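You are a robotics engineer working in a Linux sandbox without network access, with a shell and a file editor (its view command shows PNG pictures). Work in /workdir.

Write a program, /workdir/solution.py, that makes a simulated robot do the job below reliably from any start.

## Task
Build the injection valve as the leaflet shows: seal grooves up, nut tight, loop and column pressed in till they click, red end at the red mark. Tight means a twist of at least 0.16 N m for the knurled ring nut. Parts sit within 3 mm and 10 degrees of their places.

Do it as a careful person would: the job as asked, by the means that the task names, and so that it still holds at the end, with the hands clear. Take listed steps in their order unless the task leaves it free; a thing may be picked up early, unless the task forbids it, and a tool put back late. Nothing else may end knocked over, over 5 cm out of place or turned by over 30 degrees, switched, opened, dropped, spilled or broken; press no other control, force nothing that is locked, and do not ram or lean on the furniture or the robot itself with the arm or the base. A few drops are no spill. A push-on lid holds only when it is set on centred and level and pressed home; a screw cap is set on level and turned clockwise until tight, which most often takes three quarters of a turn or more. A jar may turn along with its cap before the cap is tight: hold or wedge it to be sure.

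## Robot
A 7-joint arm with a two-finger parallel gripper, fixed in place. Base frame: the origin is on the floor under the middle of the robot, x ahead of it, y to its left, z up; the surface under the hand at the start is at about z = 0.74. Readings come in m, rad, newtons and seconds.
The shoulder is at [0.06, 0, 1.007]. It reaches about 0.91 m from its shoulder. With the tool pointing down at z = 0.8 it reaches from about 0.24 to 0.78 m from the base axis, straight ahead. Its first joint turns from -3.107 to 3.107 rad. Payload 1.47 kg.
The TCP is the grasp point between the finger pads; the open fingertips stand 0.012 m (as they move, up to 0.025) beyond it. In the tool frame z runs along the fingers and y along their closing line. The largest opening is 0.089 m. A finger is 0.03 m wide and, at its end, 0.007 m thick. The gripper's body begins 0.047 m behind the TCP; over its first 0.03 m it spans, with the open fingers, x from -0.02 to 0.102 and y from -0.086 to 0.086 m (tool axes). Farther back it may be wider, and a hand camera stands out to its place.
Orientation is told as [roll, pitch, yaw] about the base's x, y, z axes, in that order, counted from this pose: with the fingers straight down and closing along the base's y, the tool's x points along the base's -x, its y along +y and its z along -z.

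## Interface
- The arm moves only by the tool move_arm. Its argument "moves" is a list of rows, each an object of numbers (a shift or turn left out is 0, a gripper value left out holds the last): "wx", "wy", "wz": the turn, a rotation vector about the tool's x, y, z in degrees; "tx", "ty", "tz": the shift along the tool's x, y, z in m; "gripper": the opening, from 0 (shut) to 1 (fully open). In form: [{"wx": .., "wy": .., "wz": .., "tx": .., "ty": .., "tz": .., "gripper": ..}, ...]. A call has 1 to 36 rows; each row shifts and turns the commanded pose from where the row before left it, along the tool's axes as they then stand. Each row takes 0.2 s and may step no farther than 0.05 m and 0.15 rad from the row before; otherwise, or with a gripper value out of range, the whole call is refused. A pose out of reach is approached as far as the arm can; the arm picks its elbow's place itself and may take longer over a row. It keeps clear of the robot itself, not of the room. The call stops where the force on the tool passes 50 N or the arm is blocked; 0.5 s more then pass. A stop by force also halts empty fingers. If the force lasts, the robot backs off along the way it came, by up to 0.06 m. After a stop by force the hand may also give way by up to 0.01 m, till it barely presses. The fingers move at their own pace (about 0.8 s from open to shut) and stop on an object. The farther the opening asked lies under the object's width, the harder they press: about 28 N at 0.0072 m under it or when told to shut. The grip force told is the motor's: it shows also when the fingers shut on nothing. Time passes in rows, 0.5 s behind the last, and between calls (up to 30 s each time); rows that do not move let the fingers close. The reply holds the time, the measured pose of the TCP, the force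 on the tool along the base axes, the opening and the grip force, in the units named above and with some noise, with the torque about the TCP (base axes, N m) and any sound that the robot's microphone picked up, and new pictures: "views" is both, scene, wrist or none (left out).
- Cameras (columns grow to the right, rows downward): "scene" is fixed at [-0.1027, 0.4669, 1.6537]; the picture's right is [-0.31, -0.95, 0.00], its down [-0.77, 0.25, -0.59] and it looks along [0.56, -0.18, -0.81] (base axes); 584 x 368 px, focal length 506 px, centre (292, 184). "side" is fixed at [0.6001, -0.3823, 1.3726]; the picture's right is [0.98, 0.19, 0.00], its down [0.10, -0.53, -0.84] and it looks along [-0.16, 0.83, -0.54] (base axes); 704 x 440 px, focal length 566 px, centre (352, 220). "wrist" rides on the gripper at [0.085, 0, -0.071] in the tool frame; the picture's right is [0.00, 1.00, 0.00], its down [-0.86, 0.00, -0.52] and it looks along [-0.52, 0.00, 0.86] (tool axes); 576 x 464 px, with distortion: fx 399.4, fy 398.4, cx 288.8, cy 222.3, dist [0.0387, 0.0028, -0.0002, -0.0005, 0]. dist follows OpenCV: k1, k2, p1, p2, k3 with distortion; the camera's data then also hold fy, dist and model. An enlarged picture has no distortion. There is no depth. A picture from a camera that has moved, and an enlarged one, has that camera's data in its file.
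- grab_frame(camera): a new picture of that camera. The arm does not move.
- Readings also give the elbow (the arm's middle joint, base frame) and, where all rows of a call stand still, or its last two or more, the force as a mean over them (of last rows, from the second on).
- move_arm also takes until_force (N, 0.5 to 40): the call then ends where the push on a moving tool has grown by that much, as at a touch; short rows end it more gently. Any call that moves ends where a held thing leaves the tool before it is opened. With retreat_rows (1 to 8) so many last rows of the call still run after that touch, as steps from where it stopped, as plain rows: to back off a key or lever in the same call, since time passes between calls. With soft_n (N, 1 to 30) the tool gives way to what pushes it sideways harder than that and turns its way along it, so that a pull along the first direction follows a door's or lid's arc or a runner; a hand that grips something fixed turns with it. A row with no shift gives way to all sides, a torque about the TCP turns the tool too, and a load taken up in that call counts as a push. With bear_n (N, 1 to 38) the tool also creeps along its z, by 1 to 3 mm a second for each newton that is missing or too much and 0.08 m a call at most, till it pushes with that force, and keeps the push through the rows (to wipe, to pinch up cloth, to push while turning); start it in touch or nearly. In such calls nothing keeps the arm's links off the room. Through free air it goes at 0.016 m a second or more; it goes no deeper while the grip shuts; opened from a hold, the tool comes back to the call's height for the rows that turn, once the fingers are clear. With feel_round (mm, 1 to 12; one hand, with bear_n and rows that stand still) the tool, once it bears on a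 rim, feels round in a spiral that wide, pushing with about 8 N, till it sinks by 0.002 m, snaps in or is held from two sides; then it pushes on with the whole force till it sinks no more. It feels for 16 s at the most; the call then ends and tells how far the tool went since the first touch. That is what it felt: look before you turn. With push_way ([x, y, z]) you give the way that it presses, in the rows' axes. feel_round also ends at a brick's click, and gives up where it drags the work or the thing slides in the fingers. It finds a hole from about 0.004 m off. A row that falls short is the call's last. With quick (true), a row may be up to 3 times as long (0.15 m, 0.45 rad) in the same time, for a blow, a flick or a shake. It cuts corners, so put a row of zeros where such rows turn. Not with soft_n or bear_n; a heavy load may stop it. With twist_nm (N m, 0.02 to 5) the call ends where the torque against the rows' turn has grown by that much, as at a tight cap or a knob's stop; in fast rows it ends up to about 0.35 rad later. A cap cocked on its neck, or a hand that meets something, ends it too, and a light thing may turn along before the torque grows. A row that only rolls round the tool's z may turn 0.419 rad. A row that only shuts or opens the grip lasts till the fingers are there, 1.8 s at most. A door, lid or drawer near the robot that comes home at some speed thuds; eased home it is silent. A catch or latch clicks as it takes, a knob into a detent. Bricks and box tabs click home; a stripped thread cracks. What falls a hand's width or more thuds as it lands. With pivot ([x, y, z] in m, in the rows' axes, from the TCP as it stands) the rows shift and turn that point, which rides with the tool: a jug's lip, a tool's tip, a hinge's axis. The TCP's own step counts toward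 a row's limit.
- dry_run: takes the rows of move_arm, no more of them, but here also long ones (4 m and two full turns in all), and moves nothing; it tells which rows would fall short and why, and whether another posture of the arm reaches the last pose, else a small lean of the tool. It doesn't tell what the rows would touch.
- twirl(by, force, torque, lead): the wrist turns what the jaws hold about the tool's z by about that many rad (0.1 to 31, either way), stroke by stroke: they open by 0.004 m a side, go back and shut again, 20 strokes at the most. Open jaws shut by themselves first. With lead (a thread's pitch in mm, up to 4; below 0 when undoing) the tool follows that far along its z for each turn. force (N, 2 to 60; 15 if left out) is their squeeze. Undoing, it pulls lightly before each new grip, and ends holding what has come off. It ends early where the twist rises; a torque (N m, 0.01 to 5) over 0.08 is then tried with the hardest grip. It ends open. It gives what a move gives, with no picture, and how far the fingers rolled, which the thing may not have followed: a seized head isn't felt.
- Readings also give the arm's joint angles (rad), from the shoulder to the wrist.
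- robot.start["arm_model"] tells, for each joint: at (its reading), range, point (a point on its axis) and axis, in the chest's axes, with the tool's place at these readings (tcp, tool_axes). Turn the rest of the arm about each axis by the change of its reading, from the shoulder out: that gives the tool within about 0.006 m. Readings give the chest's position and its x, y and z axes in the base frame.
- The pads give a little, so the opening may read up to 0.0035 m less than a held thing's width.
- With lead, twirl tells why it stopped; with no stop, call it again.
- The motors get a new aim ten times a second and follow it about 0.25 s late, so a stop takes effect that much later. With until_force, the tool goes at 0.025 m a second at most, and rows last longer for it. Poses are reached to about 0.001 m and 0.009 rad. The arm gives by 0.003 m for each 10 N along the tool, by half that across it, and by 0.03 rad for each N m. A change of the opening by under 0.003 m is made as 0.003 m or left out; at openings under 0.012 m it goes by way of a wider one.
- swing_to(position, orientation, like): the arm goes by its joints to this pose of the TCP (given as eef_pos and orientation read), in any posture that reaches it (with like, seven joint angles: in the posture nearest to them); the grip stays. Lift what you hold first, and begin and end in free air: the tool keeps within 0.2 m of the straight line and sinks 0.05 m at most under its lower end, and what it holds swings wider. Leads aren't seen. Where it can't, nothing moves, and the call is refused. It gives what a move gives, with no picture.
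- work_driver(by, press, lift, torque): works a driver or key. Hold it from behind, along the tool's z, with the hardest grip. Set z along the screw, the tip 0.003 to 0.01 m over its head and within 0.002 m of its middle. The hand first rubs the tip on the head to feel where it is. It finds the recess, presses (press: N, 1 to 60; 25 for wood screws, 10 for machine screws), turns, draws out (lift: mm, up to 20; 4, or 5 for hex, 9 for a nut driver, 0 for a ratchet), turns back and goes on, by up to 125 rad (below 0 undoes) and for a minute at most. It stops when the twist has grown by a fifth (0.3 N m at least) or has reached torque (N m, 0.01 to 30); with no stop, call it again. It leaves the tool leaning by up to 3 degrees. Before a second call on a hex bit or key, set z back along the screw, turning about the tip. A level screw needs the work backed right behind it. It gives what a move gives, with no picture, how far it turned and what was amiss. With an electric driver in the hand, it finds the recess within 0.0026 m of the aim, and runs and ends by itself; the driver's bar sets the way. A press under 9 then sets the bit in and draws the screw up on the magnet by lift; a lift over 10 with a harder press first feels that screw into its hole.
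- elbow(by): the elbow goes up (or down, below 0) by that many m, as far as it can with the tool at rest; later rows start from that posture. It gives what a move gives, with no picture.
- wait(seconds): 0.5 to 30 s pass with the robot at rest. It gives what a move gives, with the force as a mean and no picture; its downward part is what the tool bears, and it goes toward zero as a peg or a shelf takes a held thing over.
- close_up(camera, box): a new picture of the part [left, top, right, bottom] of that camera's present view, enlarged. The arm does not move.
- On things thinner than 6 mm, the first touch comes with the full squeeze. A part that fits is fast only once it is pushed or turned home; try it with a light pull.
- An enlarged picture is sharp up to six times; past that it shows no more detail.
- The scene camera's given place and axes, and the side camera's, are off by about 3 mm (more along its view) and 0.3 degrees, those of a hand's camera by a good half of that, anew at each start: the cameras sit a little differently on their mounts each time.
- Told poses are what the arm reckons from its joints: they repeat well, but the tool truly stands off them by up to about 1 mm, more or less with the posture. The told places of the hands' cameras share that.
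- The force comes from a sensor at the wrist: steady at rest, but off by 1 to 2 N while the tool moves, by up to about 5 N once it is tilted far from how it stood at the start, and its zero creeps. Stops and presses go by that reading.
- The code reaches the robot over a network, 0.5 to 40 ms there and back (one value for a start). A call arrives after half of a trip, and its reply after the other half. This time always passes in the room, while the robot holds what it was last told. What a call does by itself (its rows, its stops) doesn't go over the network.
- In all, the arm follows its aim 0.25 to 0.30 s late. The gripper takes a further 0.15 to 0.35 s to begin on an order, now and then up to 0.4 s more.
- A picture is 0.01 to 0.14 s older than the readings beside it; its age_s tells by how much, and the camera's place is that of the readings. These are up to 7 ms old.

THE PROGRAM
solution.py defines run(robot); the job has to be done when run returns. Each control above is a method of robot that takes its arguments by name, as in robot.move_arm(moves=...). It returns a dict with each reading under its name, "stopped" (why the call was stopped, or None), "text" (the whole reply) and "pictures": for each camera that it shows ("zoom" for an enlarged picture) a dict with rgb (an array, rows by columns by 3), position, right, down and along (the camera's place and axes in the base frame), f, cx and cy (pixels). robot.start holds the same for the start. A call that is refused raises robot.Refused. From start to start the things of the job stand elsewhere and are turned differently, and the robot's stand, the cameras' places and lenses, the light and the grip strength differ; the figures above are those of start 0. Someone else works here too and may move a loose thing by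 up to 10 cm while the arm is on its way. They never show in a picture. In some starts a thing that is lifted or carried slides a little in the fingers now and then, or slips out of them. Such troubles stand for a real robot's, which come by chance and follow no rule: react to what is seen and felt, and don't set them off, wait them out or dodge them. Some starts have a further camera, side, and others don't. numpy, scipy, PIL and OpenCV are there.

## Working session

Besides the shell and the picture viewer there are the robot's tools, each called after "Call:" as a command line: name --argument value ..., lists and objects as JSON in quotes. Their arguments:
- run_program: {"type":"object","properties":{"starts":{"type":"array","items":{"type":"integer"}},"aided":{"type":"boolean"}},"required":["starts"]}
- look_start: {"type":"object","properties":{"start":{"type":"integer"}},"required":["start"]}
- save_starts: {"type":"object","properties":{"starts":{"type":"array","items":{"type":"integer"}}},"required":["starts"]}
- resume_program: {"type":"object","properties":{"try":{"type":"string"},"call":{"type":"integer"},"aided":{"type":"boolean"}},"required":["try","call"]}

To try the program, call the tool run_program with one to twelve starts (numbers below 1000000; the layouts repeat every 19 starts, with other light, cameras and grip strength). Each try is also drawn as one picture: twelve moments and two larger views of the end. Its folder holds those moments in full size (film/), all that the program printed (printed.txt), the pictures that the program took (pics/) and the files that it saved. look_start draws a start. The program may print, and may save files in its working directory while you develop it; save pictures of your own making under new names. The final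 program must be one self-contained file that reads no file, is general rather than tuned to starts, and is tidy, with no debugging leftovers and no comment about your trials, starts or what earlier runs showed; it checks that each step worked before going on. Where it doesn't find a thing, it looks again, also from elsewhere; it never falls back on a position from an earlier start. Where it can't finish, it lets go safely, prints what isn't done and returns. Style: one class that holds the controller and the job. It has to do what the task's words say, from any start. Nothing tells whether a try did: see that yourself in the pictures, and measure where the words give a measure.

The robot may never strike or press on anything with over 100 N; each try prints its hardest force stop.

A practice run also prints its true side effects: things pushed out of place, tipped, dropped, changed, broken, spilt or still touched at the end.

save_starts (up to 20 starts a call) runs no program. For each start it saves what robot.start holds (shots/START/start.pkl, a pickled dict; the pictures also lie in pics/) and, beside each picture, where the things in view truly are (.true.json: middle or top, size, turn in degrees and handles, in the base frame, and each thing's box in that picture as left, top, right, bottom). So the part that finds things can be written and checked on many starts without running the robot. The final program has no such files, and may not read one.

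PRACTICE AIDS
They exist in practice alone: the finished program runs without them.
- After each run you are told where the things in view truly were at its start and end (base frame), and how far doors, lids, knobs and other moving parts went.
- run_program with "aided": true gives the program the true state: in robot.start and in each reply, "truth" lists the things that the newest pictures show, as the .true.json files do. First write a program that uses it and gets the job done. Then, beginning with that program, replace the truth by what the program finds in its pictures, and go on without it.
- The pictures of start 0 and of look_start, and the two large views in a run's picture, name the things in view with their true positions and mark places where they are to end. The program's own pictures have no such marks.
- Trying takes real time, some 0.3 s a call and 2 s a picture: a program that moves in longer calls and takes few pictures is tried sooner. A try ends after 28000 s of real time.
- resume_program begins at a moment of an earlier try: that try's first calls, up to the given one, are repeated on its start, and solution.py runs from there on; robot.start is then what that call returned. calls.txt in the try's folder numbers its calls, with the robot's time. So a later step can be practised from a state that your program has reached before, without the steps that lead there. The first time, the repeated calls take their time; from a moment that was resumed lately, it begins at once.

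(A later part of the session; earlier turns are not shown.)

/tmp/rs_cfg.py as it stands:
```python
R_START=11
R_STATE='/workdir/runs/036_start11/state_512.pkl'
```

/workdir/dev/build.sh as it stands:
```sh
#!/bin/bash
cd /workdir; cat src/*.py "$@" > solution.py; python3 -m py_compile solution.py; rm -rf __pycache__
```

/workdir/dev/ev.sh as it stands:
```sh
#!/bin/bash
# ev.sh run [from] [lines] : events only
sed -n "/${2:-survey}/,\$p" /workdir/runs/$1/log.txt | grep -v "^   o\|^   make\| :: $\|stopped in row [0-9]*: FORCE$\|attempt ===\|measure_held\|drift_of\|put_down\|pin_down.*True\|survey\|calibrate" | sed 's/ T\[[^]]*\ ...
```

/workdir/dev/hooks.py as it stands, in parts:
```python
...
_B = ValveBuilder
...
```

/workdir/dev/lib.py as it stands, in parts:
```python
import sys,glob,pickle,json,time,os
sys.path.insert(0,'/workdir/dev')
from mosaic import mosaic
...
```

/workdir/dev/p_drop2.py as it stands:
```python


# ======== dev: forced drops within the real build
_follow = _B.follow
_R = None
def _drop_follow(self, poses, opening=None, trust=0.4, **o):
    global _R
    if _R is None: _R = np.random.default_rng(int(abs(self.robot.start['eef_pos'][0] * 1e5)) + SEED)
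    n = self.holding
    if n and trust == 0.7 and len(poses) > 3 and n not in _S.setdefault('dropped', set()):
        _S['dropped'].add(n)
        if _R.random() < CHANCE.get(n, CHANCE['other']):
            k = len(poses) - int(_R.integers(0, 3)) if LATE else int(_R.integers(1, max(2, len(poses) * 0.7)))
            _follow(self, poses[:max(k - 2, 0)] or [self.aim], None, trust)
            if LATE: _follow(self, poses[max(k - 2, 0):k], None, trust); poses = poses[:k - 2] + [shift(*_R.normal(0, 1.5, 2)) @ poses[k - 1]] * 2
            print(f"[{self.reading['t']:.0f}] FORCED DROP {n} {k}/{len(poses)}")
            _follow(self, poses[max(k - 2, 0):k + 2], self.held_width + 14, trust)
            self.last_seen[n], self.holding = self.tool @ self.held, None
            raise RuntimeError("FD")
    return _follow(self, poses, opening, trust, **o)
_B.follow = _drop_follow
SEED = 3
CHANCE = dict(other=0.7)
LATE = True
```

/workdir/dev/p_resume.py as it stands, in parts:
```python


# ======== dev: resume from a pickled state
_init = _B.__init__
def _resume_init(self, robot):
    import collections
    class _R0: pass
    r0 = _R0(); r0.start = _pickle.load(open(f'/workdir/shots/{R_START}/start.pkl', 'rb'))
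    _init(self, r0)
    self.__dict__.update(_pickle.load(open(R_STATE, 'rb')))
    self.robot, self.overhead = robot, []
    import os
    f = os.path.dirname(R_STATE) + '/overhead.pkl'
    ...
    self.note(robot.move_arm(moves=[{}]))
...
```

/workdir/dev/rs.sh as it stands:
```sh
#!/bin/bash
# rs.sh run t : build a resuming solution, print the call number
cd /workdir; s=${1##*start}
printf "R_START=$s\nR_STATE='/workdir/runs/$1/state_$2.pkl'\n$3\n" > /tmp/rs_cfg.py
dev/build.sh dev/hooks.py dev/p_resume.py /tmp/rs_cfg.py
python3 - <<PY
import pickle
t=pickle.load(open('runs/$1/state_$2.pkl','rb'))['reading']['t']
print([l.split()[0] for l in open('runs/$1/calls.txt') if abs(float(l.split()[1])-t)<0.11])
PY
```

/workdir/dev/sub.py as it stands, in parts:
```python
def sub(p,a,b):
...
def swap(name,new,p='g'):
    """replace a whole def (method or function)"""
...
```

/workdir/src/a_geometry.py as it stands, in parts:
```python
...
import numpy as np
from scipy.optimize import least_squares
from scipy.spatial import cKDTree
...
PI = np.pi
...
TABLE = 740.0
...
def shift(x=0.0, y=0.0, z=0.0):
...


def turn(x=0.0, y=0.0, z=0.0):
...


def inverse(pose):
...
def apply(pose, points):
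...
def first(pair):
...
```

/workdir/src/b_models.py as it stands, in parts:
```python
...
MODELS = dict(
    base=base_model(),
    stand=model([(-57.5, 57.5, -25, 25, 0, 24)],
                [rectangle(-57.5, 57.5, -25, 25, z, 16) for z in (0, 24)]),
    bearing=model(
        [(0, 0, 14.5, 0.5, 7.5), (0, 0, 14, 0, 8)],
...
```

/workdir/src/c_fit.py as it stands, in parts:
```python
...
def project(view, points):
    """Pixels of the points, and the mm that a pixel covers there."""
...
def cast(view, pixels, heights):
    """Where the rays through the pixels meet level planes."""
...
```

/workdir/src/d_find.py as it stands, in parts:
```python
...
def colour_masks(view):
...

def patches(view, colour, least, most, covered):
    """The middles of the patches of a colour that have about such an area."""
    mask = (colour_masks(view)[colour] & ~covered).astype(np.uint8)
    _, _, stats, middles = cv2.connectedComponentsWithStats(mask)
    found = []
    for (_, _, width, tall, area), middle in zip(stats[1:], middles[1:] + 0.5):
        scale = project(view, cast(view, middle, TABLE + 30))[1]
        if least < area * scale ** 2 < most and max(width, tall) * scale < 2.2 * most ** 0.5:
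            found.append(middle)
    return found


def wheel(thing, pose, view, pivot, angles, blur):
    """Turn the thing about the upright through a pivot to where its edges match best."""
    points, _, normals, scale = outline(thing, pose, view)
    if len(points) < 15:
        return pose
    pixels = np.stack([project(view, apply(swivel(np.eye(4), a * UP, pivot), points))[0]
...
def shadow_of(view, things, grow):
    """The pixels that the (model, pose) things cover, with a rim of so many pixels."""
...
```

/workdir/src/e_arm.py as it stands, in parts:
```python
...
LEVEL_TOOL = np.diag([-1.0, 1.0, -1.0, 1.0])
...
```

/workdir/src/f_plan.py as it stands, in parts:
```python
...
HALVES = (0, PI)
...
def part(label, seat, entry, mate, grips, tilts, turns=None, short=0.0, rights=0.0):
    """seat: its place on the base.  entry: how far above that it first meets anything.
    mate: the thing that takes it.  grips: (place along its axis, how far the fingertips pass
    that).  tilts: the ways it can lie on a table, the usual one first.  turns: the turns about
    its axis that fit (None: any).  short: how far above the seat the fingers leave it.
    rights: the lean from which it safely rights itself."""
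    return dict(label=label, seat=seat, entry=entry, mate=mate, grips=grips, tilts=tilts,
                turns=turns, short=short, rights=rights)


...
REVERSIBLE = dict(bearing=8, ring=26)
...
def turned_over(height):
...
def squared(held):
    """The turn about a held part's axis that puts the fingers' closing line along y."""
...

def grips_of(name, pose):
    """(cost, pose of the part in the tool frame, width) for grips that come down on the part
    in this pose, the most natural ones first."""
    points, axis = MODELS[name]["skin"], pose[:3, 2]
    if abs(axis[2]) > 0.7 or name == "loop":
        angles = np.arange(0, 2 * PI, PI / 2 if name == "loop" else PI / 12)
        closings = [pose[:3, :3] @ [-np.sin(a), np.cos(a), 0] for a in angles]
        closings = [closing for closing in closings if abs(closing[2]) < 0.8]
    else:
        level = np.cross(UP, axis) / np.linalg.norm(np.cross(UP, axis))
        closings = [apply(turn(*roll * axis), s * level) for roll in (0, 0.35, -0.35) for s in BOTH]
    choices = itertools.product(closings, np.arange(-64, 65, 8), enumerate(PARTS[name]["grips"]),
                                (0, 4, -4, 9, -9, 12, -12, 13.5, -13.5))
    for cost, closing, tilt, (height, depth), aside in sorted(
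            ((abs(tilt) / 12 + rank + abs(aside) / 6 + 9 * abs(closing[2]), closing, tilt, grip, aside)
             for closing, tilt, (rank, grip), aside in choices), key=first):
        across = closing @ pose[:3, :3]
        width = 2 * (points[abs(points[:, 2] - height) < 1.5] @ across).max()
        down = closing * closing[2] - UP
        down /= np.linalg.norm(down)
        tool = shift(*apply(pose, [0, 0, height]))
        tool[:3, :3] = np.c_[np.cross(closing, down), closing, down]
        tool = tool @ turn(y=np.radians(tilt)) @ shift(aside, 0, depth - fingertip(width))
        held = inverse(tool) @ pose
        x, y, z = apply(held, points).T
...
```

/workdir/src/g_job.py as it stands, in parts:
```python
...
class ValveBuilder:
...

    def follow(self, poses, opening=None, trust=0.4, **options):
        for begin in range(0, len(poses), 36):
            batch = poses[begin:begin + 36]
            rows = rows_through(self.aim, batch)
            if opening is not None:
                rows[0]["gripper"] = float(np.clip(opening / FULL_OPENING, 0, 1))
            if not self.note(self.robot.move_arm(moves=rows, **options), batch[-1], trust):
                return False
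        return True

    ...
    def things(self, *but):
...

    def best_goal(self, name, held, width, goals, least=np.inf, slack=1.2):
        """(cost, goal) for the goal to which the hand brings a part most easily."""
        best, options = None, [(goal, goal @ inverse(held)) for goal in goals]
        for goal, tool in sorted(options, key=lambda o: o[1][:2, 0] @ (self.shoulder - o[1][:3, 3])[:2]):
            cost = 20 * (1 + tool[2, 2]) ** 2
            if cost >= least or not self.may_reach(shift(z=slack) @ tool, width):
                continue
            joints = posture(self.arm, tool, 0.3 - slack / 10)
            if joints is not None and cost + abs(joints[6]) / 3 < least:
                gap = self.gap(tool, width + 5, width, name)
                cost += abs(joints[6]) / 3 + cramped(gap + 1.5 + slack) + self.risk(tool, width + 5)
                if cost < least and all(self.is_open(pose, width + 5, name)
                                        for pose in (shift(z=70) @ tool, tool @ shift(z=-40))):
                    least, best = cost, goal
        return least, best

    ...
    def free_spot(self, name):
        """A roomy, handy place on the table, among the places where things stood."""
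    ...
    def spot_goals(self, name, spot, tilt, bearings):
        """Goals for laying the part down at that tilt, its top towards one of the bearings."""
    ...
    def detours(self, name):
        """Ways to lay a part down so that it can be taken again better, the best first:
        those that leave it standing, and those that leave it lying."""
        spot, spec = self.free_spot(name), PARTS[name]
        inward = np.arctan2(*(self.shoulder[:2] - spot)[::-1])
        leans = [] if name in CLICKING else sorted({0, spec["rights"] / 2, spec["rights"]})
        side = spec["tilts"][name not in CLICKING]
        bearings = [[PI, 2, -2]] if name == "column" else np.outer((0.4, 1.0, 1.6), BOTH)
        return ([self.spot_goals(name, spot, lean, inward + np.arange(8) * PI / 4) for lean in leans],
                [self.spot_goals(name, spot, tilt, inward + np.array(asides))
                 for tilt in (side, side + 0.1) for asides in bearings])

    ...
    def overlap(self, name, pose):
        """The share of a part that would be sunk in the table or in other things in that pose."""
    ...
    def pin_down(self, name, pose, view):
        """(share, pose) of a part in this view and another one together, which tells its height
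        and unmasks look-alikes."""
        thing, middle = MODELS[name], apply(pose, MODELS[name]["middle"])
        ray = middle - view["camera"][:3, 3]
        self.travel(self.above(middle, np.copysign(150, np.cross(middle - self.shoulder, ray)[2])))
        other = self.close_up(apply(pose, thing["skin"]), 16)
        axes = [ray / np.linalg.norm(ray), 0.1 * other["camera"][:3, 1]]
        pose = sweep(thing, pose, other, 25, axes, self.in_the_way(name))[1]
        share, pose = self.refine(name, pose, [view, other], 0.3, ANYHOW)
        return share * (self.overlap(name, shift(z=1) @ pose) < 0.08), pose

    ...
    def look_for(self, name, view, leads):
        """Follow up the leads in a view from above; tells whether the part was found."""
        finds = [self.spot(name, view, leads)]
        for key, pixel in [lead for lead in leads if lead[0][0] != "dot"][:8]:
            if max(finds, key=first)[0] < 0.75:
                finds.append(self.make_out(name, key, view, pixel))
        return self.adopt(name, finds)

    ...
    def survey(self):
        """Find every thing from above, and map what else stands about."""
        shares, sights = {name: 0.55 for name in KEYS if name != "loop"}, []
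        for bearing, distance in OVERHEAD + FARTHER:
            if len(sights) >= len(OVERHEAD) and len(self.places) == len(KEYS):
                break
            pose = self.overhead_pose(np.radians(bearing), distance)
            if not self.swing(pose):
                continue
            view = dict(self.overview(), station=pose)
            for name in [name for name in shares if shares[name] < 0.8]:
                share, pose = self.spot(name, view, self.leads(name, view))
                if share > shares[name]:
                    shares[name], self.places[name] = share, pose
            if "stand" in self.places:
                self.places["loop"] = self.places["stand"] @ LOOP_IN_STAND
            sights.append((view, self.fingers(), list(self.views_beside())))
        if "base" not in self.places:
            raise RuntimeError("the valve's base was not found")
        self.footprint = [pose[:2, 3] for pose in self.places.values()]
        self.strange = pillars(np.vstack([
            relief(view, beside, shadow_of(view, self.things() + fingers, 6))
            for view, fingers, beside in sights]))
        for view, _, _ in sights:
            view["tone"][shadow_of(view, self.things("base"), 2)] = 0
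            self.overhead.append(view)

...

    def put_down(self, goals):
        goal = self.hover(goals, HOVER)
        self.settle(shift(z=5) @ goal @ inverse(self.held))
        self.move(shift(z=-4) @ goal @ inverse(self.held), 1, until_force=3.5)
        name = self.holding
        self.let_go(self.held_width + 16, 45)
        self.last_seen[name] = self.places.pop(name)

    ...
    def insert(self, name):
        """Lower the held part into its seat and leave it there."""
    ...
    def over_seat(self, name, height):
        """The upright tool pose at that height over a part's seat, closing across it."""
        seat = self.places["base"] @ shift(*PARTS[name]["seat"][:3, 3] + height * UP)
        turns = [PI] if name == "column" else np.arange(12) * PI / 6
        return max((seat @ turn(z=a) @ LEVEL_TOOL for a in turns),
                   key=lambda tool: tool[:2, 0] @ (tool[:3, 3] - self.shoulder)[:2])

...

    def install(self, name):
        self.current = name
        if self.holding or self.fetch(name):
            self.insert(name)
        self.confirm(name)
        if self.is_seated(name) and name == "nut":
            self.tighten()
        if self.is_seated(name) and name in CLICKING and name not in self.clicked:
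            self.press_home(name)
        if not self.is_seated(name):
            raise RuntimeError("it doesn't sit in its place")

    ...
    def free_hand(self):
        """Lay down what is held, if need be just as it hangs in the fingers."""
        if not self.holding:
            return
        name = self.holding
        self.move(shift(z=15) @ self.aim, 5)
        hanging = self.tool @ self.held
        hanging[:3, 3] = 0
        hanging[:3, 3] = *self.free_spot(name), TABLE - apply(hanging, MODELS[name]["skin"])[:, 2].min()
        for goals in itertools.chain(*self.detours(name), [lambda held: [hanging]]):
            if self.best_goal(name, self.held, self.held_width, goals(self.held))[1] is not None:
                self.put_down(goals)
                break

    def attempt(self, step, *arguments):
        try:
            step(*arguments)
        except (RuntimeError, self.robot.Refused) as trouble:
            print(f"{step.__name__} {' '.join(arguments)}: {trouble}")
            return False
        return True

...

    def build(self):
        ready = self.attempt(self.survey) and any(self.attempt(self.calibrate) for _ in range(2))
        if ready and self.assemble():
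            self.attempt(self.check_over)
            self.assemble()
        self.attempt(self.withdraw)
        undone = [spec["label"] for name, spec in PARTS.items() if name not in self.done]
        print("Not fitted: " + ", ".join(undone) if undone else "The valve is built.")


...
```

View /workdir/runs/038_start9/film.png

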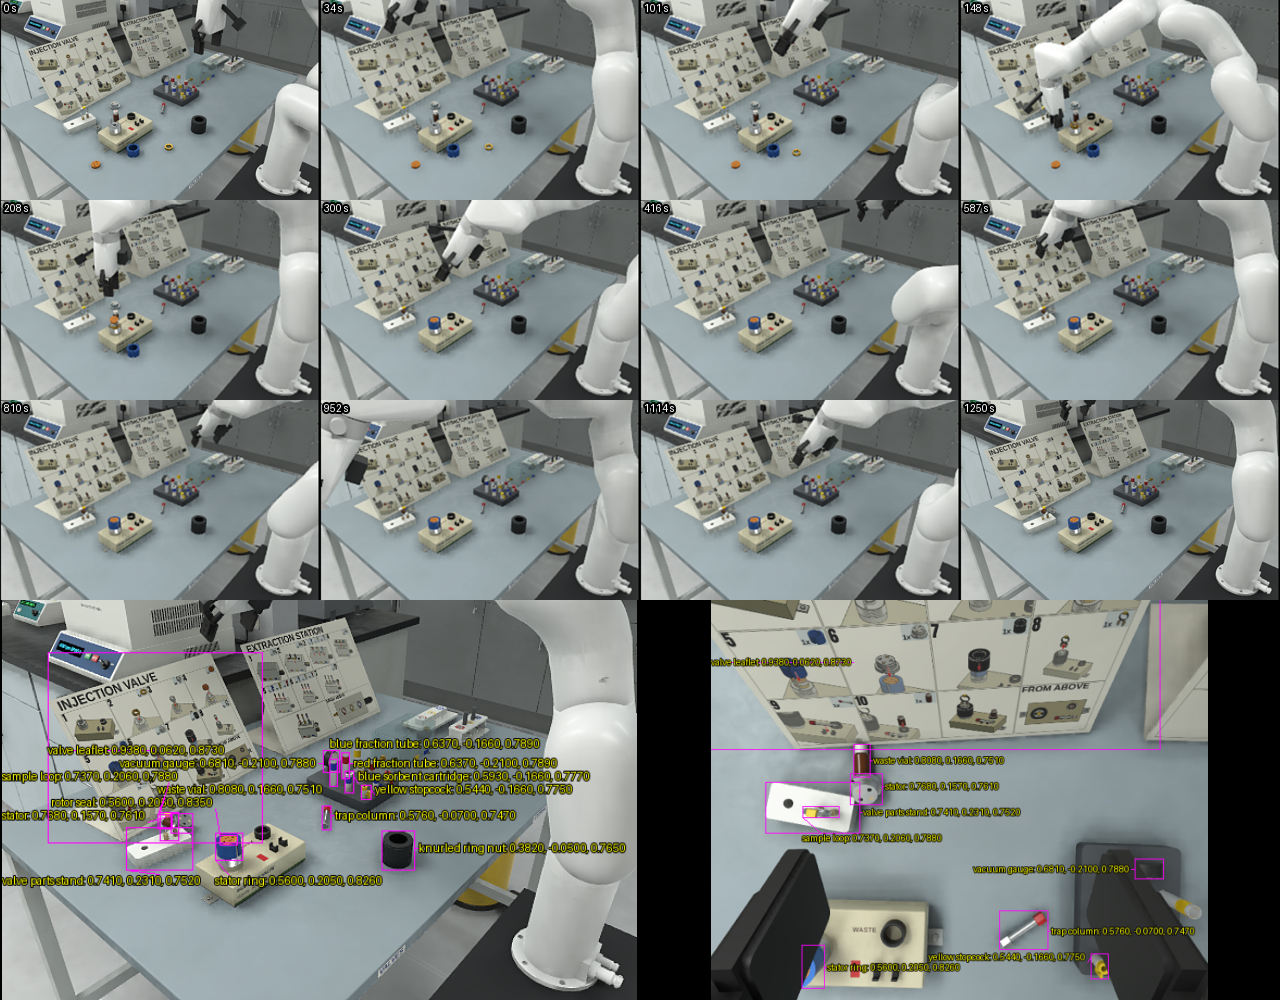

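```bash
cd /workdir && cat > /tmp/e16.py <<'EOF'
import sys; sys.path.insert(0,'/workdir/dev')
from sub import *
swap('patches','''
def patches(view, colour, least, most, covered):
    """The middles of the patches of a colour that have about such an area.  A long patch of
    edges may be several things side by side; the middles of its thirds come last."""
    mask = (colour_masks(view)[colour] & ~covered).astype(np.uint8)
    count, labels, stats, middles = cv2.connectedComponentsWithStats(mask)
    whole, thirds = [], []
    for label in range(1, count):
        scale = project(view, cast(view, middles[label], TABLE + 30))[1]
        area, length = stats[label, 4] * scale ** 2, stats[label, 2:4].max() * scale / most ** 0.5
        if least < area < most and length < 2.2:
            whole.append(middles[label] + 0.5)
        if colour == "busy" and most / 3 < area < 2.5 * most and 1.15 < length < 2.8:
            pixels = np.argwhere(labels.T == label) + 0.5
            thirds += list(kmeans(pixels, pixels[::len(pixels) // 3 + 1])[0])
    return whole + thirds
''','d')
sub('a','from scipy.optimize','from scipy.cluster.vq import kmeans\nfrom scipy.optimize')
sub('g','''        for key, pixel in [lead for lead in leads if lead[0][0] != "dot"][:8]:''','''        for key, pixel in sorted(leads, key=lambda lead: lead[0][0] == "dot")[:10]:''')
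sub('g','''shadow_of(view, self.things("base"), 2)] = 0''','''shadow_of(view, self.things("base", "stand"), 2)] = 0''')
sub('g','''        return share * (self.overlap(name, shift(z=1) @ pose) < 0.08), pose''','''        floats = self.overlap(name, shift(z=-12) @ pose) == 0
        return (share - 0.15 * floats) * (self.overlap(name, shift(z=1) @ pose) < 0.08), pose''')
EOF
python3 /tmp/e16.py; ls runs/038_start9/state_29*; dev/rs.sh 038_start9 $(ls runs/038_start9/state_29*.pkl | tail -1 | sed 's/.*state_//; s/.pkl//')
```

```text
runs/038_start9/state_292.pkl
['195']
```

Call:
resume_program --try "038_start9" --call 195 --aided true

```text
start 9: the program ran to its end; ended at 734 s after 202 calls; force stops 0; side effects: none; picture: runs/039_start9/film.png
truly, at the start (base frame, m): thrust bearing middle [0.4, 0.104, 0.744], turned -155.0 degrees; rotor shaft middle [0.652, 0.214, 0.759], turned -28.0 degrees; rotor seal middle [0.521, 0.326, 0.744], turned -56.0 degrees; stator ring middle [0.473, 0.206, 0.753], turned 46.0 degrees; stator middle [0.746, 0.05, 0.751], turned -102.0 degrees; waste vial middle [0.663, 0.115, 0.764], turned 134.0 degrees; knurled ring nut middle [0.382, -0.05, 0.765], turned -69.0 degrees; sample loop middle [0.738, 0.206, 0.788], turned -99.0 degrees; trap column middle [0.576, -0.07, 0.747], turned 126.0 degrees; yellow stopcock middle [0.544, -0.166, 0.775], turned -90.0 degrees; blue stopcock middle [0.544, -0.21, 0.775], turned -90.0 degrees; blue sorbent cartridge middle [0.593, -0.166, 0.777], turned -90.0 degrees; yellow sorbent cartridge middle [0.593, -0.21, 0.777], turned -90.0 degrees; red stopcock middle [0.544, -0.254, 0.775], turned -90.0 degrees; blue fraction tube middle [0.637, -0.166,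 0.789], turned -90.0 degrees; red fraction tube middle [0.637, -0.21, 0.789], turned -90.0 degrees
truly, at the end (base frame, m): thrust bearing middle [0.56, 0.205, 0.817], turned -128.0 degrees; rotor shaft middle [0.56, 0.205, 0.818], turned -91.0 degrees; rotor seal middle [0.56, 0.205, 0.835], turned -91.0 degrees; stator ring middle [0.56, 0.205, 0.826], turned -90.0 degrees; stator middle [0.56, 0.205, 0.85], turned 90.0 degrees; waste vial middle [0.585, 0.105, 0.809], turned 81.0 degrees; knurled ring nut middle [0.56, 0.205, 0.827], turned -16.0 degrees; sample loop middle [0.56, 0.205, 0.885], turned -91.0 degrees; trap column middle [0.534, 0.113, 0.797], turned -91.0 degrees; valve parts stand middle [0.74, 0.231, 0.752], turned -100.0 degrees; valve leaflet middle [0.938, 0.062, 0.873], turned -85.0 degrees
The valve is built.
```

```bash
cd /workdir && dev/ev.sh $(ls runs | tail -1) "." 300 | grep -v "w0.0\|inspect\|rolled\|BORE\|swing" | cut -c1-120 | head -40
```

```text
[321] pin_down stator 0.62 ERR[ 0.4 -0.1 1.3] true y-43.0 t36
[324] pin_down stator 0.10 ERR[-181.8 -60.4 48.1] true y-43.0 t36
[326] pin_down stator 0.13 ERR[-243. -69.3 58. ] true y-43.0 t36
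[326 cpu19] search stator [774.6 158.9 753.5] y136.7 t36.2 up0.8 ERR[ 0.4 -0.1 1.3] true y-43.0 t36
[326 cpu1] grip stator direct tilt -23>-29
[357] grip nut direct tilt 0>0
[485] F[ 0. 0.2 -0.9] w55.0 tool [559.6 204.3 849.3] y-93.9 t0.4 :: stopped in row 3: the torque grew by the amount aske
[488] grip loop direct tilt 0>0
[533] press_home {'loop'} F[ 0.1 0.3 -0.6] w44.5 tool [561.5 203.9 979.2] y29.9 t0.2
[533] grip column direct tilt 8>7
[581] press_home {'loop', 'column'} F[ 0.2 0.4 -0.7] w44.5 tool [535.2 111.6 865.9] y-90.4 t0.2
[581] grip vial direct tilt 0>0
[598] pin_down vial 0.55 ERR[ 1. -0.2 -0.2] true y95.0 t90
[598 cpu4] search vial [785. 164.9 750.8] y94.6 t90.0 up0.0 ERR[ 1. -0.2 -0.2] true y95.0 t90
[598 cpu4] grip vial DETOUR [547.6 -40.2 751. ] y-71.8 t90.0 tilt -32>-32
[652] pin_down vial 0.62 ERR[ 0.4 0.4 -0.4] true y-118.0 t90
[652 cpu4] search vial [545.6 -45.9 750.6] y-117.9 t90.0 up-0.0 ERR[ 0.4 0.4 -0.4] true y-118.0 t90
[652 cpu2] grip vial DETOUR [547.6 -40.2 741.1] y94.4 t5.7 tilt -40>44
[704] pin_down vial 0.70 ERR[ 0.8 -0.1 0.1] true y72.0 t0
[704] search vial [547.8 -40. 740.1] y95.7 t0.0 up1.0 ERR[ 0.8 -0.1 0.1] true y72.0 t0
[704] grip vial direct tilt 0>0
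The valve is built.
```

```bash
cd /workdir && cp -r src /tmp/src_bak11 && dev/build.sh && awk 'length>100{print FILENAME":"FNR": "$0}' src/*.py; python3 -m pyflakes solution.py 2>&1 | head; python3 - <<'EOF'
import re,ast
s=open('/workdir/solution.py').read()
names=set(re.findall(r'def (\w+)',s))|set(re.findall(r'\b([A-Z_]{3,})\b',s))
print([n for n in names if len(re.findall(r'\b'+n+r'\b',s))<2])
for f in ast.walk(ast.parse(s)):
    if isinstance(f,ast.FunctionDef):
        st={n.id for n in ast.walk(f) if isinstance(n,ast.Name) and isinstance(n.ctx,ast.Store)}|{a.arg for a in f.args.args}
        ld={n.id for n in ast.walk(f) if isinstance(n,ast.Name) and isinstance(n.ctx,ast.Load)}
        if st-ld-{'_'}: print(f.name,st-ld-{'_'})
print(sorted(set(re.findall(r'self\.(\w+) =',s))))
EOF
```

```text
src/c_fit.py:197:         rates, offsets, strengths = np.vstack(rates) * doubt, np.vstack(offsets), np.vstack(strengths)
src/f_plan.py:77:             ((abs(tilt) / 12 + rank + abs(aside) / 6 + 9 * abs(closing[2]), closing, tilt, grip, aside)
src/g_job.py:200:         for goal, tool in sorted(options, key=lambda o: o[1][:2, 0] @ (self.shoulder - o[1][:3, 3])[:2]):
src/g_job.py:281:         return ([self.spot_goals(name, spot, lean, inward + np.arange(8) * PI / 4) for lean in leans],
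src/g_job.py:858:         hanging[:3, 3] = *self.free_spot(name), TABLE - apply(hanging, MODELS[name]["skin"])[:, 2].min()
python3.13: No module named pyflakes
['TCP', '__init__', 'BORDER_REPLICATE', 'MORPH_OPEN']
spot_goals {'self'}
['aim', 'arm', 'clicked', 'current', 'done', 'first_view', 'footprint', 'held', 'held_width', 'holding', 'last_seen', 'mount', 'overhead', 'places', 'reading', 'robot', 'shoulder', 'shoved', 'shunned', 'strange', 'tool']
```

```bash
cd /workdir && cat > /tmp/e17.py <<'EOF'
import sys; sys.path.insert(0,'/workdir/dev')
from sub import *
sub('c','''        rates, offsets, strengths = np.vstack(rates) * doubt, np.vstack(offsets), np.vstack(strengths)
''','''        rates = np.vstack(rates) * doubt
        offsets, strengths = np.vstack(offsets), np.vstack(strengths)
''')
sub('f','''    for cost, closing, tilt, (height, depth), aside in sorted(
            ((abs(tilt) / 12 + rank + abs(aside) / 6 + 9 * abs(closing[2]), closing, tilt, grip, aside)
             for closing, tilt, (rank, grip), aside in choices), key=first):
''','''    choices = [(abs(tilt) / 12 + rank + abs(aside) / 6 + 9 * abs(closing[2]),
                closing, tilt, grip, aside) for closing, tilt, (rank, grip), aside in choices]
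    for cost, closing, tilt, (height, depth), aside in sorted(choices, key=first):
''')
sub('f','''tilts: the ways it can lie on a table, the usual one first.  turns: the turns about
    its axis that fit (None: any).  short: how far above the seat the fingers leave it.
    rights: the lean from which it safely rights itself."""''','''tilts: those of its axis at which it rests on a table.  turns: the turns about
    its axis that fit (None: any).  short: how far above the seat the fingers leave it.
    rights: the lean from which it safely rights itself."""''')
sub('g','''        best, options = None, [(goal, goal @ inverse(held)) for goal in goals]
        for goal, tool in sorted(options, key=lambda o: o[1][:2, 0] @ (self.shoulder - o[1][:3, 3])[:2]):
''','''        best, options = None, [(goal, goal @ inverse(held)) for goal in goals]
        for goal, tool in sorted(options, key=lambda option: -self.outwards(option[1])):
''')
sub('g','''    def best_goal(self''','''    def outwards(self, tool):
        """How far the hand camera faces away from the shoulder, which suits the wrist."""
        return tool[:2, 0] @ (tool[:3, 3] - self.shoulder)[:2]

    def best_goal(self''')
sub('g','''        return max((seat @ turn(z=a) @ LEVEL_TOOL for a in turns),
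                   key=lambda tool: tool[:2, 0] @ (tool[:3, 3] - self.shoulder)[:2])''','''        return max((seat @ turn(z=a) @ LEVEL_TOOL for a in turns), key=self.outwards)''')
swap('spot_goals','')
sub('f','''def grips_of(name, pose):''','''def set_down(name, pose, spot):
    """A part turned as in this pose, at a spot on the table."""
    pose = shift(*-pose[:3, 3]) @ pose
    return shift(*spot, TABLE - apply(pose, MODELS[name]["skin"])[:, 2].min()) @ pose


def table_goals(name, spot, tilt, bearings):
    """Goals for laying a held part down at that tilt, its top towards one of the bearings."""
    def goals(held):
        level = turn(z=PI / 2) if name == "loop" else squared(held)
        poses = [turn(z=bearing) @ turn(y=tilt) @ turn(z=a) @ level
                 for bearing in bearings for a in (HALVES if tilt else [0])]
        if name in REVERSIBLE:
            poses += [pose @ turned_over(REVERSIBLE[name]) for pose in poses]
        return [set_down(name, pose, spot) for pose in poses]

    return goals


def grips_of(name, pose):''')
sub('g','[self.spot_goals(name, spot, lean,','[table_goals(name, spot, lean,')
sub('g','[self.spot_goals(name, spot, tilt,','[table_goals(name, spot, tilt,')
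sub('g','''        hanging = self.tool @ self.held
        hanging[:3, 3] = 0
        hanging[:3, 3] = *self.free_spot(name), TABLE - apply(hanging, MODELS[name]["skin"])[:, 2].min()
''','''        hanging = set_down(name, self.tool @ self.held, self.free_spot(name))
''')
sub('g','''    def attempt(self, step, *arguments):
        try:
            step(*arguments)
        except (RuntimeError, self.robot.Refused) as trouble:
            print(f"{step.__name__} {' '.join(arguments)}: {trouble}")
''','''    def attempt(self, step, *arguments):
        """Run a step; tells whether it worked, and prints why if it didn't."""
        try:
            step(*arguments)
        except (RuntimeError, ValueError, self.robot.Refused) as trouble:
            print(f"{' '.join([step.__name__, *arguments])}: {trouble}")
''')
sub('g','''    def install(self, name):
''','''    def install(self, name):
        """Take a part from wherever it is to its seat, and make it fast there."""
''')
sub('g','''    def put_down(self, goals):
''','''    def put_down(self, goals):
        """Lay the held part on the table; it may settle, so its place counts as unknown."""
''')
sub('g','''    def follow(self, poses, opening=None, trust=0.4, **options):
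''','''    def follow(self, poses, opening=None, trust=0.4, **options):
        """Take the tool through the poses; tells whether it got to the last one."""
''')
sub('g','''    def build(self):
''','''    def build(self):
        """Do the whole job, and say what is left undone."""
''')
EOF
python3 /tmp/e17.py && dev/build.sh && awk 'length>100{print FILENAME":"FNR": "$0}' src/*.py; grep -n -B3 -A3 "    def seat(self" src/g_job.py; cat >> dev/hooks.py <<'EOF'
_attempt0 = _B.attempt
def _attempt(self, step, *a):
    import traceback
    def guarded(*b):
        try: return step(*b)
        except ValueError: print('VALUEERROR ' + traceback.format_exc().replace('\n', ' | ')[-400:]); raise
    guarded.__name__ = step.__name__
    return _attempt0(self, guarded, *a)
_B.attempt = _attempt
EOF
sed -i 's/^SEED = .*/SEED = 4/; s/^CHANCE = .*/CHANCE = dict(other=0.45, nut=0.8)/; s/^LATE = True/LATE = False/' dev/p_drop2.py; dev/build.sh dev/hooks.py dev/p_drop2.py
```

```text
256-        return min((a + k * (b - a) for a, b in itertools.combinations(self.footprint, 2)
257-                    for k in np.linspace(0, 1, 7)), key=cost)
258-
259:    def seat(self, name):
260-        return self.places["base"] @ PARTS[name]["seat"] if name in PARTS else self.places["base"]
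261-
262-    def seat_goals(self, name):
```

Call:
run_program --starts '[17,18,29,32,19,26]' --aided true

```text
start 17: the program ran to its end; ended at 905 s after 461 calls; force stops 0; side effects: none; picture: runs/040_start17/film.png
truly, at the start (base frame, m): thrust bearing middle [0.287, 0.436, 0.744], turned -117.0 degrees; rotor shaft middle [0.519, 0.492, 0.759], turned -40.0 degrees; rotor seal middle [0.232, 0.58, 0.744], turned 56.0 degrees; stator ring middle [0.333, 0.717, 0.753], turned -128.0 degrees; stator middle [0.306, 0.315, 0.751], turned 78.0 degrees; waste vial middle [0.573, 0.416, 0.764], turned -21.0 degrees; knurled ring nut middle [0.541, 0.272, 0.765], turned -18.0 degrees; sample loop middle [0.424, 0.585, 0.788], turned -50.0 degrees; trap column middle [0.539, 0.372, 0.747], turned 140.0 degrees
truly, at the end (base frame, m): thrust bearing middle [0.357, 0.506, 0.817], turned -159.0 degrees; rotor shaft middle [0.358, 0.506, 0.818], turned -45.0 degrees; rotor seal middle [0.358, 0.506, 0.835], turned 135.0 degrees; stator ring middle [0.357, 0.506, 0.826], turned 135.0 degrees; stator middle [0.357, 0.506, 0.85], turned 134.0 degrees; waste vial middle [0.445, 0.452, 0.809], turned 72.0 degrees; knurled ring nut middle [0.357, 0.506, 0.827], turned 83.0 degrees; sample loop middle [0.357, 0.506, 0.885], turned -45.0 degrees; trap column middle [0.404, 0.422, 0.797], turned -45.0 degrees; valve parts stand middle [0.408, 0.604, 0.752], turned -50.0 degrees; valve leaflet middle [0.619, 0.724, 0.873], turned -43.0 degrees
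install bearing: FD | install seal: FD | install nut: FD | install column: FD | install vial: FD | The valve is built.

start 18: the program ran to its end; ended at 1159 s after 630 calls; force stops 0; side effects: none; picture: runs/040_start18/film.png
truly, at the start (base frame, m): thrust bearing middle [0.427, 0.103, 0.744], turned -113.0 degrees; rotor shaft middle [0.382, 0.181, 0.759], turned -99.0 degrees; rotor seal middle [0.449, 0.381, 0.744], turned 145.0 degrees; stator ring middle [0.537, 0.437, 0.753], turned 137.0 degrees; stator middle [0.641, 0.152, 0.751], turned -99.0 degrees; waste vial middle [0.698, 0.034, 0.764], turned 1.0 degrees; knurled ring nut middle [0.483, 0.004, 0.765], turned -134.0 degrees; sample loop middle [0.631, 0.342, 0.788], turned -79.0 degrees; trap column middle [0.58, -0.021, 0.747], turned -103.0 degrees; yellow stopcock middle [0.494, -0.116, 0.775], turned -90.0 degrees; blue sorbent cartridge middle [0.543, -0.116, 0.777], turned -90.0 degrees; blue stopcock middle [0.494, -0.16, 0.775], turned -90.0 degrees; yellow sorbent cartridge middle [0.543, -0.16, 0.777], turned -90.0 degrees; blue fraction tube middle [0.587, -0.116, 0.789], turned -90.0 degrees; red stopcock middle [0.494, -0.204, 0.775], turned -90.0 degrees; red fraction tube middle [0.587, -0.16, 0.789], turned -90.0 degrees
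truly, at the end (base frame, m): thrust bearing middle [0.51, 0.255, 0.817], turned -99.0 degrees; rotor shaft middle [0.51, 0.255, 0.818], turned -91.0 degrees; rotor seal middle [0.51, 0.255, 0.835], turned 89.0 degrees; stator ring middle [0.51, 0.255, 0.826], turned 90.0 degrees; stator middle [0.51, 0.255, 0.85], turned -90.0 degrees; waste vial middle [0.534, 0.155, 0.809], turned 33.0 degrees; knurled ring nut middle [0.51, 0.255, 0.827], turned -48.0 degrees; sample loop middle [0.51, 0.255, 0.885], turned -91.0 degrees; trap column middle [0.484, 0.163, 0.797], turned -90.0 degrees; valve parts stand middle [0.626, 0.366, 0.752], turned -79.0 degrees; valve leaflet middle [0.894, 0.167, 0.873], turned -83.0 degrees
install rotor: it slipped out of the fingers | install seal: FD | install ring: FD | install stator: FD | install nut: FD | install nut: it doesn't go in | install vial: FD | The valve is built.

start 29: the program ran to its end; ended at 1459 s after 890 calls; force stops 0; side effects: iv nut on the floor; picture: runs/040_start29/film.png
truly, at the start (base frame, m): thrust bearing middle [0.603, -0.061, 0.744], turned -65.0 degrees; rotor shaft middle [0.738, 0.115, 0.759], turned -162.0 degrees; rotor seal middle [0.413, 0.239, 0.744], turned 150.0 degrees; stator ring middle [0.815, 0.321, 0.753], turned -18.0 degrees; stator middle [0.683, -0.153, 0.751], turned -88.0 degrees; waste vial middle [0.686, 0.161, 0.764], turned 25.0 degrees; knurled ring nut middle [0.48, -0.143, 0.765], turned 95.0 degrees; sample loop middle [0.638, 0.243, 0.788], turned -111.0 degrees; trap column middle [0.485, -0.02, 0.747], turned 112.0 degrees
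truly, at the end (base frame, m): thrust bearing middle [0.56, 0.155, 0.817], turned -36.0 degrees; rotor shaft middle [0.56, 0.155, 0.818], turned 90.0 degrees; rotor seal middle [0.56, 0.156, 0.835], turned 90.0 degrees; stator ring middle [0.56, 0.155, 0.826], turned 90.0 degrees; stator middle [0.56, 0.155, 0.85], turned -90.0 degrees; waste vial middle [0.686, 0.161, 0.764], turned 25.0 degrees; knurled ring nut middle [0.45, -0.667, 0.028], turned 97.0 degrees; sample loop middle [0.638, 0.243, 0.788], turned -110.0 degrees; trap column middle [0.483, -0.007, 0.747], turned 113.0 degrees; valve leaflet middle [0.913, 0.056, 0.873], turned -92.0 degrees; blue fraction tube middle [0.637, -0.216, 0.789], turned -90.0 degrees; vacuum gauge middle [0.681, -0.26, 0.788], turned -90.0 degrees
install rotor: FD | install rotor: it sits badly in the fingers | install seal: FD | install ring: FD | install nut: FD | install nut: it was not found | install nut: it was not found | install nut: it was not found | install nut: it was not found | install nut: it was not found | install nut: it was not found | Not fitted: ring nut, sample loop, trap column, waste vial

start 32: the program ran to its end; ended at 414 s after 194 calls; force stops 0; side effects: none; picture: runs/040_start32/film.png
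truly, at the start (base frame, m): thrust bearing middle [0.493, 0.594, 0.744], turned 138.0 degrees; rotor shaft middle [0.554, 0.52, 0.759], turned 163.0 degrees; rotor seal middle [0.291, 0.548, 0.744], turned -11.0 degrees; stator ring middle [0.37, 0.333, 0.753], turned -21.0 degrees; stator middle [0.483, 0.285, 0.751], turned 47.0 degrees; waste vial middle [0.596, 0.34, 0.764], turned -100.0 degrees; knurled ring nut middle [0.526, 0.216, 0.765], turned -147.0 degrees; sample loop middle [0.426, 0.57, 0.788], turned -33.0 degrees; trap column middle [0.548, 0.352, 0.747], turned 40.0 degrees; yellow stopcock middle [0.644, 0.197, 0.775], turned -45.0 degrees; blue sorbent cartridge middle [0.678, 0.231, 0.777], turned -45.0 degrees; blue fraction tube middle [0.709, 0.262, 0.789], turned -45.0 degrees; blue stopcock middle [0.675, 0.166, 0.775], turned -45.0 degrees; yellow sorbent cartridge middle [0.709, 0.2, 0.777], turned -45.0 degrees; red fraction tube middle [0.74, 0.231, 0.789], turned -45.0 degrees; red stopcock middle [0.706, 0.135, 0.775], turned -45.0 degrees
truly, at the end (base frame, m): thrust bearing middle [0.392, 0.471, 0.817], turned 123.0 degrees; rotor shaft middle [0.56, 0.492, 0.758], turned 108.0 degrees; rotor seal middle [0.291, 0.548, 0.744], turned -11.0 degrees; stator ring middle [0.37, 0.333, 0.753], turned -21.0 degrees; stator middle [0.483, 0.285, 0.751], turned 47.0 degrees; waste vial middle [0.596, 0.34, 0.764], turned -100.0 degrees; knurled ring nut middle [0.526, 0.216, 0.765], turned -147.0 degrees; sample loop middle [0.426, 0.57, 0.788], turned -33.0 degrees; trap column middle [0.548, 0.352, 0.747], turned 40.0 degrees; valve leaflet middle [0.668, 0.681, 0.873], turned -58.0 degrees; valve parts stand middle [0.405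, 0.583, 0.752], turned -33.0 degrees; blue fraction tube middle [0.709, 0.262, 0.789], turned -45.0 degrees; blue sorbent cartridge middle [0.678, 0.231, 0.777], turned -45.0 degrees; vacuum gauge middle [0.771, 0.262, 0.788], turned -45.0 degrees; yellow stopcock middle [0.644, 0.197, 0.775], turned -45.0 degrees; red fraction tube middle [0.74, 0.231, 0.789], turned -45.0 degrees
install rotor: FD | install rotor: it slipped out of the fingers | install rotor: it sits badly in the fingers | install rotor: it sits badly in the fingers | install rotor: it sits badly in the fingers | install rotor: it sits badly in the fingers | install rotor: it sits badly in the fingers | Not fitted: rotor shaft, rotor seal, stator ring, stator, ring nut, sample loop, trap column, waste vial

start 19: the program ran to its end; ended at 1189 s after 548 calls; force stops 0; side effects: none; picture: runs/040_start19/film.png
truly, at the start (base frame, m): thrust bearing middle [0.411, 0.308, 0.744], turned 45.0 degrees; rotor shaft middle [0.521, 0.471, 0.759], turned -120.0 degrees; rotor seal middle [0.303, 0.606, 0.744], turned 69.0 degrees; stator ring middle [0.353, 0.367, 0.753], turned 87.0 degrees; stator middle [0.299, 0.425, 0.751], turned -48.0 degrees; waste vial middle [0.616, 0.475, 0.764], turned -150.0 degrees; knurled ring nut middle [0.501, 0.158, 0.765], turned -86.0 degrees; sample loop middle [0.472, 0.606, 0.788], turned -22.0 degrees; trap column middle [0.638, 0.266, 0.747], turned 54.0 degrees
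truly, at the end (base frame, m): thrust bearing middle [0.393, 0.47, 0.817], turned 45.0 degrees; rotor shaft middle [0.392, 0.47, 0.818], turned 134.0 degrees; rotor seal middle [0.392, 0.47, 0.835], turned 134.0 degrees; stator ring middle [0.392, 0.47, 0.826], turned 135.0 degrees; stator middle [0.392, 0.47, 0.85], turned -45.0 degrees; waste vial middle [0.616, 0.475, 0.764], turned -150.0 degrees; knurled ring nut middle [0.393, 0.47, 0.827], turned 179.0 degrees; sample loop middle [0.568, 0.635, 0.745], turned 53.0 degrees; trap column middle [0.638, 0.266, 0.747], turned 54.0 degrees; blue fraction tube middle [0.709, 0.262, 0.789], turned -45.0 degrees; valve leaflet middle [0.746, 0.65, 0.873], turned -34.0 degrees; blue sorbent cartridge middle [0.678, 0.231, 0.777], turned -45.0 degrees; vacuum gauge middle [0.772, 0.262, 0.788], turned -45.0 degrees; red fraction tube middle [0.74, 0.231, 0.789], turned -45.0 degrees; yellow stopcock middle [0.644, 0.197, 0.775], turned -45.0 degrees; valve parts stand middle [0.448, 0.616, 0.752], turned -22.0 degrees
install bearing: FD | install seal: FD | install ring: FD | install nut: FD | install nut: it slipped out of the fingers | install loop: FD | install loop: it could not be brought into a fit position | install loop: it could not be brought into a fit position | install loop: there is no way to get at it | install loop: there is no way to get at it | install loop: there is no way to get at it | install loop: there is no way to get at it | Not fitted: sample loop, trap column, waste vial

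start 26: the program ran to its end; ended at 647 s after 440 calls; force stops 0; side effects: iv seal on the floor; picture: runs/040_start26/film.png
truly, at the start (base frame, m): thrust bearing middle [0.165, 0.41, 0.744], turned 1.0 degrees; rotor shaft middle [0.416, 0.573, 0.759], turned -28.0 degrees; rotor seal middle [0.228, 0.398, 0.744], turned 128.0 degrees; stator ring middle [0.468, 0.528, 0.753], turned 39.0 degrees; stator middle [0.286, 0.42, 0.751], turned 142.0 degrees; waste vial middle [0.547, 0.597, 0.764], turned -102.0 degrees; knurled ring nut middle [0.469, 0.336, 0.765], turned -60.0 degrees; sample loop middle [0.376, 0.653, 0.788], turned -24.0 degrees; trap column middle [0.535, 0.469, 0.747], turned 124.0 degrees; yellow stopcock middle [0.609, 0.232, 0.775], turned -45.0 degrees; blue stopcock middle [0.64, 0.201, 0.775], turned -45.0 degrees
truly, at the end (base frame, m): thrust bearing middle [0.357, 0.505, 0.817], turned -32.0 degrees; rotor shaft middle [0.357, 0.506, 0.818], turned -45.0 degrees; rotor seal middle [-0.114, 1.08, 0.015], turned 111.0 degrees; stator ring middle [0.468, 0.528, 0.753], turned 39.0 degrees; stator middle [0.286, 0.42, 0.751], turned 142.0 degrees; waste vial middle [0.547, 0.597, 0.764], turned -102.0 degrees; knurled ring nut middle [0.469, 0.336, 0.765], turned -60.0 degrees; sample loop middle [0.376, 0.653, 0.788], turned -24.0 degrees; trap column middle [0.535, 0.469, 0.747], turned 124.0 degrees; vacuum tank middle [0.851, 0.096, 0.786], turned -45.0 degrees; red stopcock middle [0.671, 0.17, 0.775], turned -45.0 degrees; red sorbent cartridge middle [0.705, 0.204, 0.777], turned -45.0 degrees; yellow fraction tube middle [0.736, 0.235, 0.789], turned -45.0 degrees; blue stopcock middle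 [0.64, 0.201, 0.775], turned -45.0 degrees; yellow sorbent cartridge middle [0.674, 0.235, 0.777], turned -45.0 degrees; red fraction tube middle [0.705, 0.266, 0.789], turned -45.0 degrees
install bearing: FD | install bearing: it slipped out of the fingers | install seal: FD | install seal: it was not found | install seal: it was not found | install seal: it was not found | install seal: it was not found | install seal: it was not found | install seal: it was not found | Not fitted: rotor seal, stator ring, stator, ring nut, sample loop, trap column, waste vial
```

```bash
cd /workdir && ls && ls runs 2>/dev/null | tail -5; wc -l src/*.py; cat dev/build.sh dev/ev.sh dev/lg.sh dev/rs.sh
```

```text
dev
m.png
pics
runs
shots
solution.py
src
start0
040_start18
040_start19
040_start26
040_start29
040_start32
   65 src/a_geometry.py
  212 src/b_models.py
  248 src/c_fit.py
  214 src/d_find.py
   85 src/e_arm.py
  132 src/f_plan.py
  895 src/g_job.py
 1851 total
#!/bin/bash
cd /workdir; cat src/*.py "$@" > solution.py; python3 -m py_compile solution.py; rm -rf __pycache__
#!/bin/bash
# ev.sh run [from] [lines] : events only
sed -n "/${2:-survey}/,\$p" /workdir/runs/$1/log.txt | grep -v "^   o\|^   make\| :: $\|stopped in row [0-9]*: FORCE$\|attempt ===\|measure_held\|drift_of\|put_down\|pin_down.*True\|survey\|calibrate" | sed 's/ T\[[^]]*\]//; s/ open [0-9]* held.*//; s/choose_grip/grip/; s/  */ /g' | cut -c1-140 | head -n ${3:-100}
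#!/bin/bash
# lg.sh run from-pattern lines
sed -n "/$2/,\$p" /workdir/runs/$1/log.txt | grep -v "${4:-^   o}" | cut -c1-210 | head -n $3
#!/bin/bash
# rs.sh run t : build a resuming solution, print the call number
cd /workdir; s=${1##*start}
printf "R_START=$s\nR_STATE='/workdir/runs/$1/state_$2.pkl'\n$3\n" > /tmp/rs_cfg.py
dev/build.sh dev/hooks.py dev/p_resume.py /tmp/rs_cfg.py
python3 - <<PY
import pickle
t=pickle.load(open('runs/$1/state_$2.pkl','rb'))['reading']['t']
print([l.split()[0] for l in open('runs/$1/calls.txt') if abs(float(l.split()[1])-t)<0.11])
PY
```

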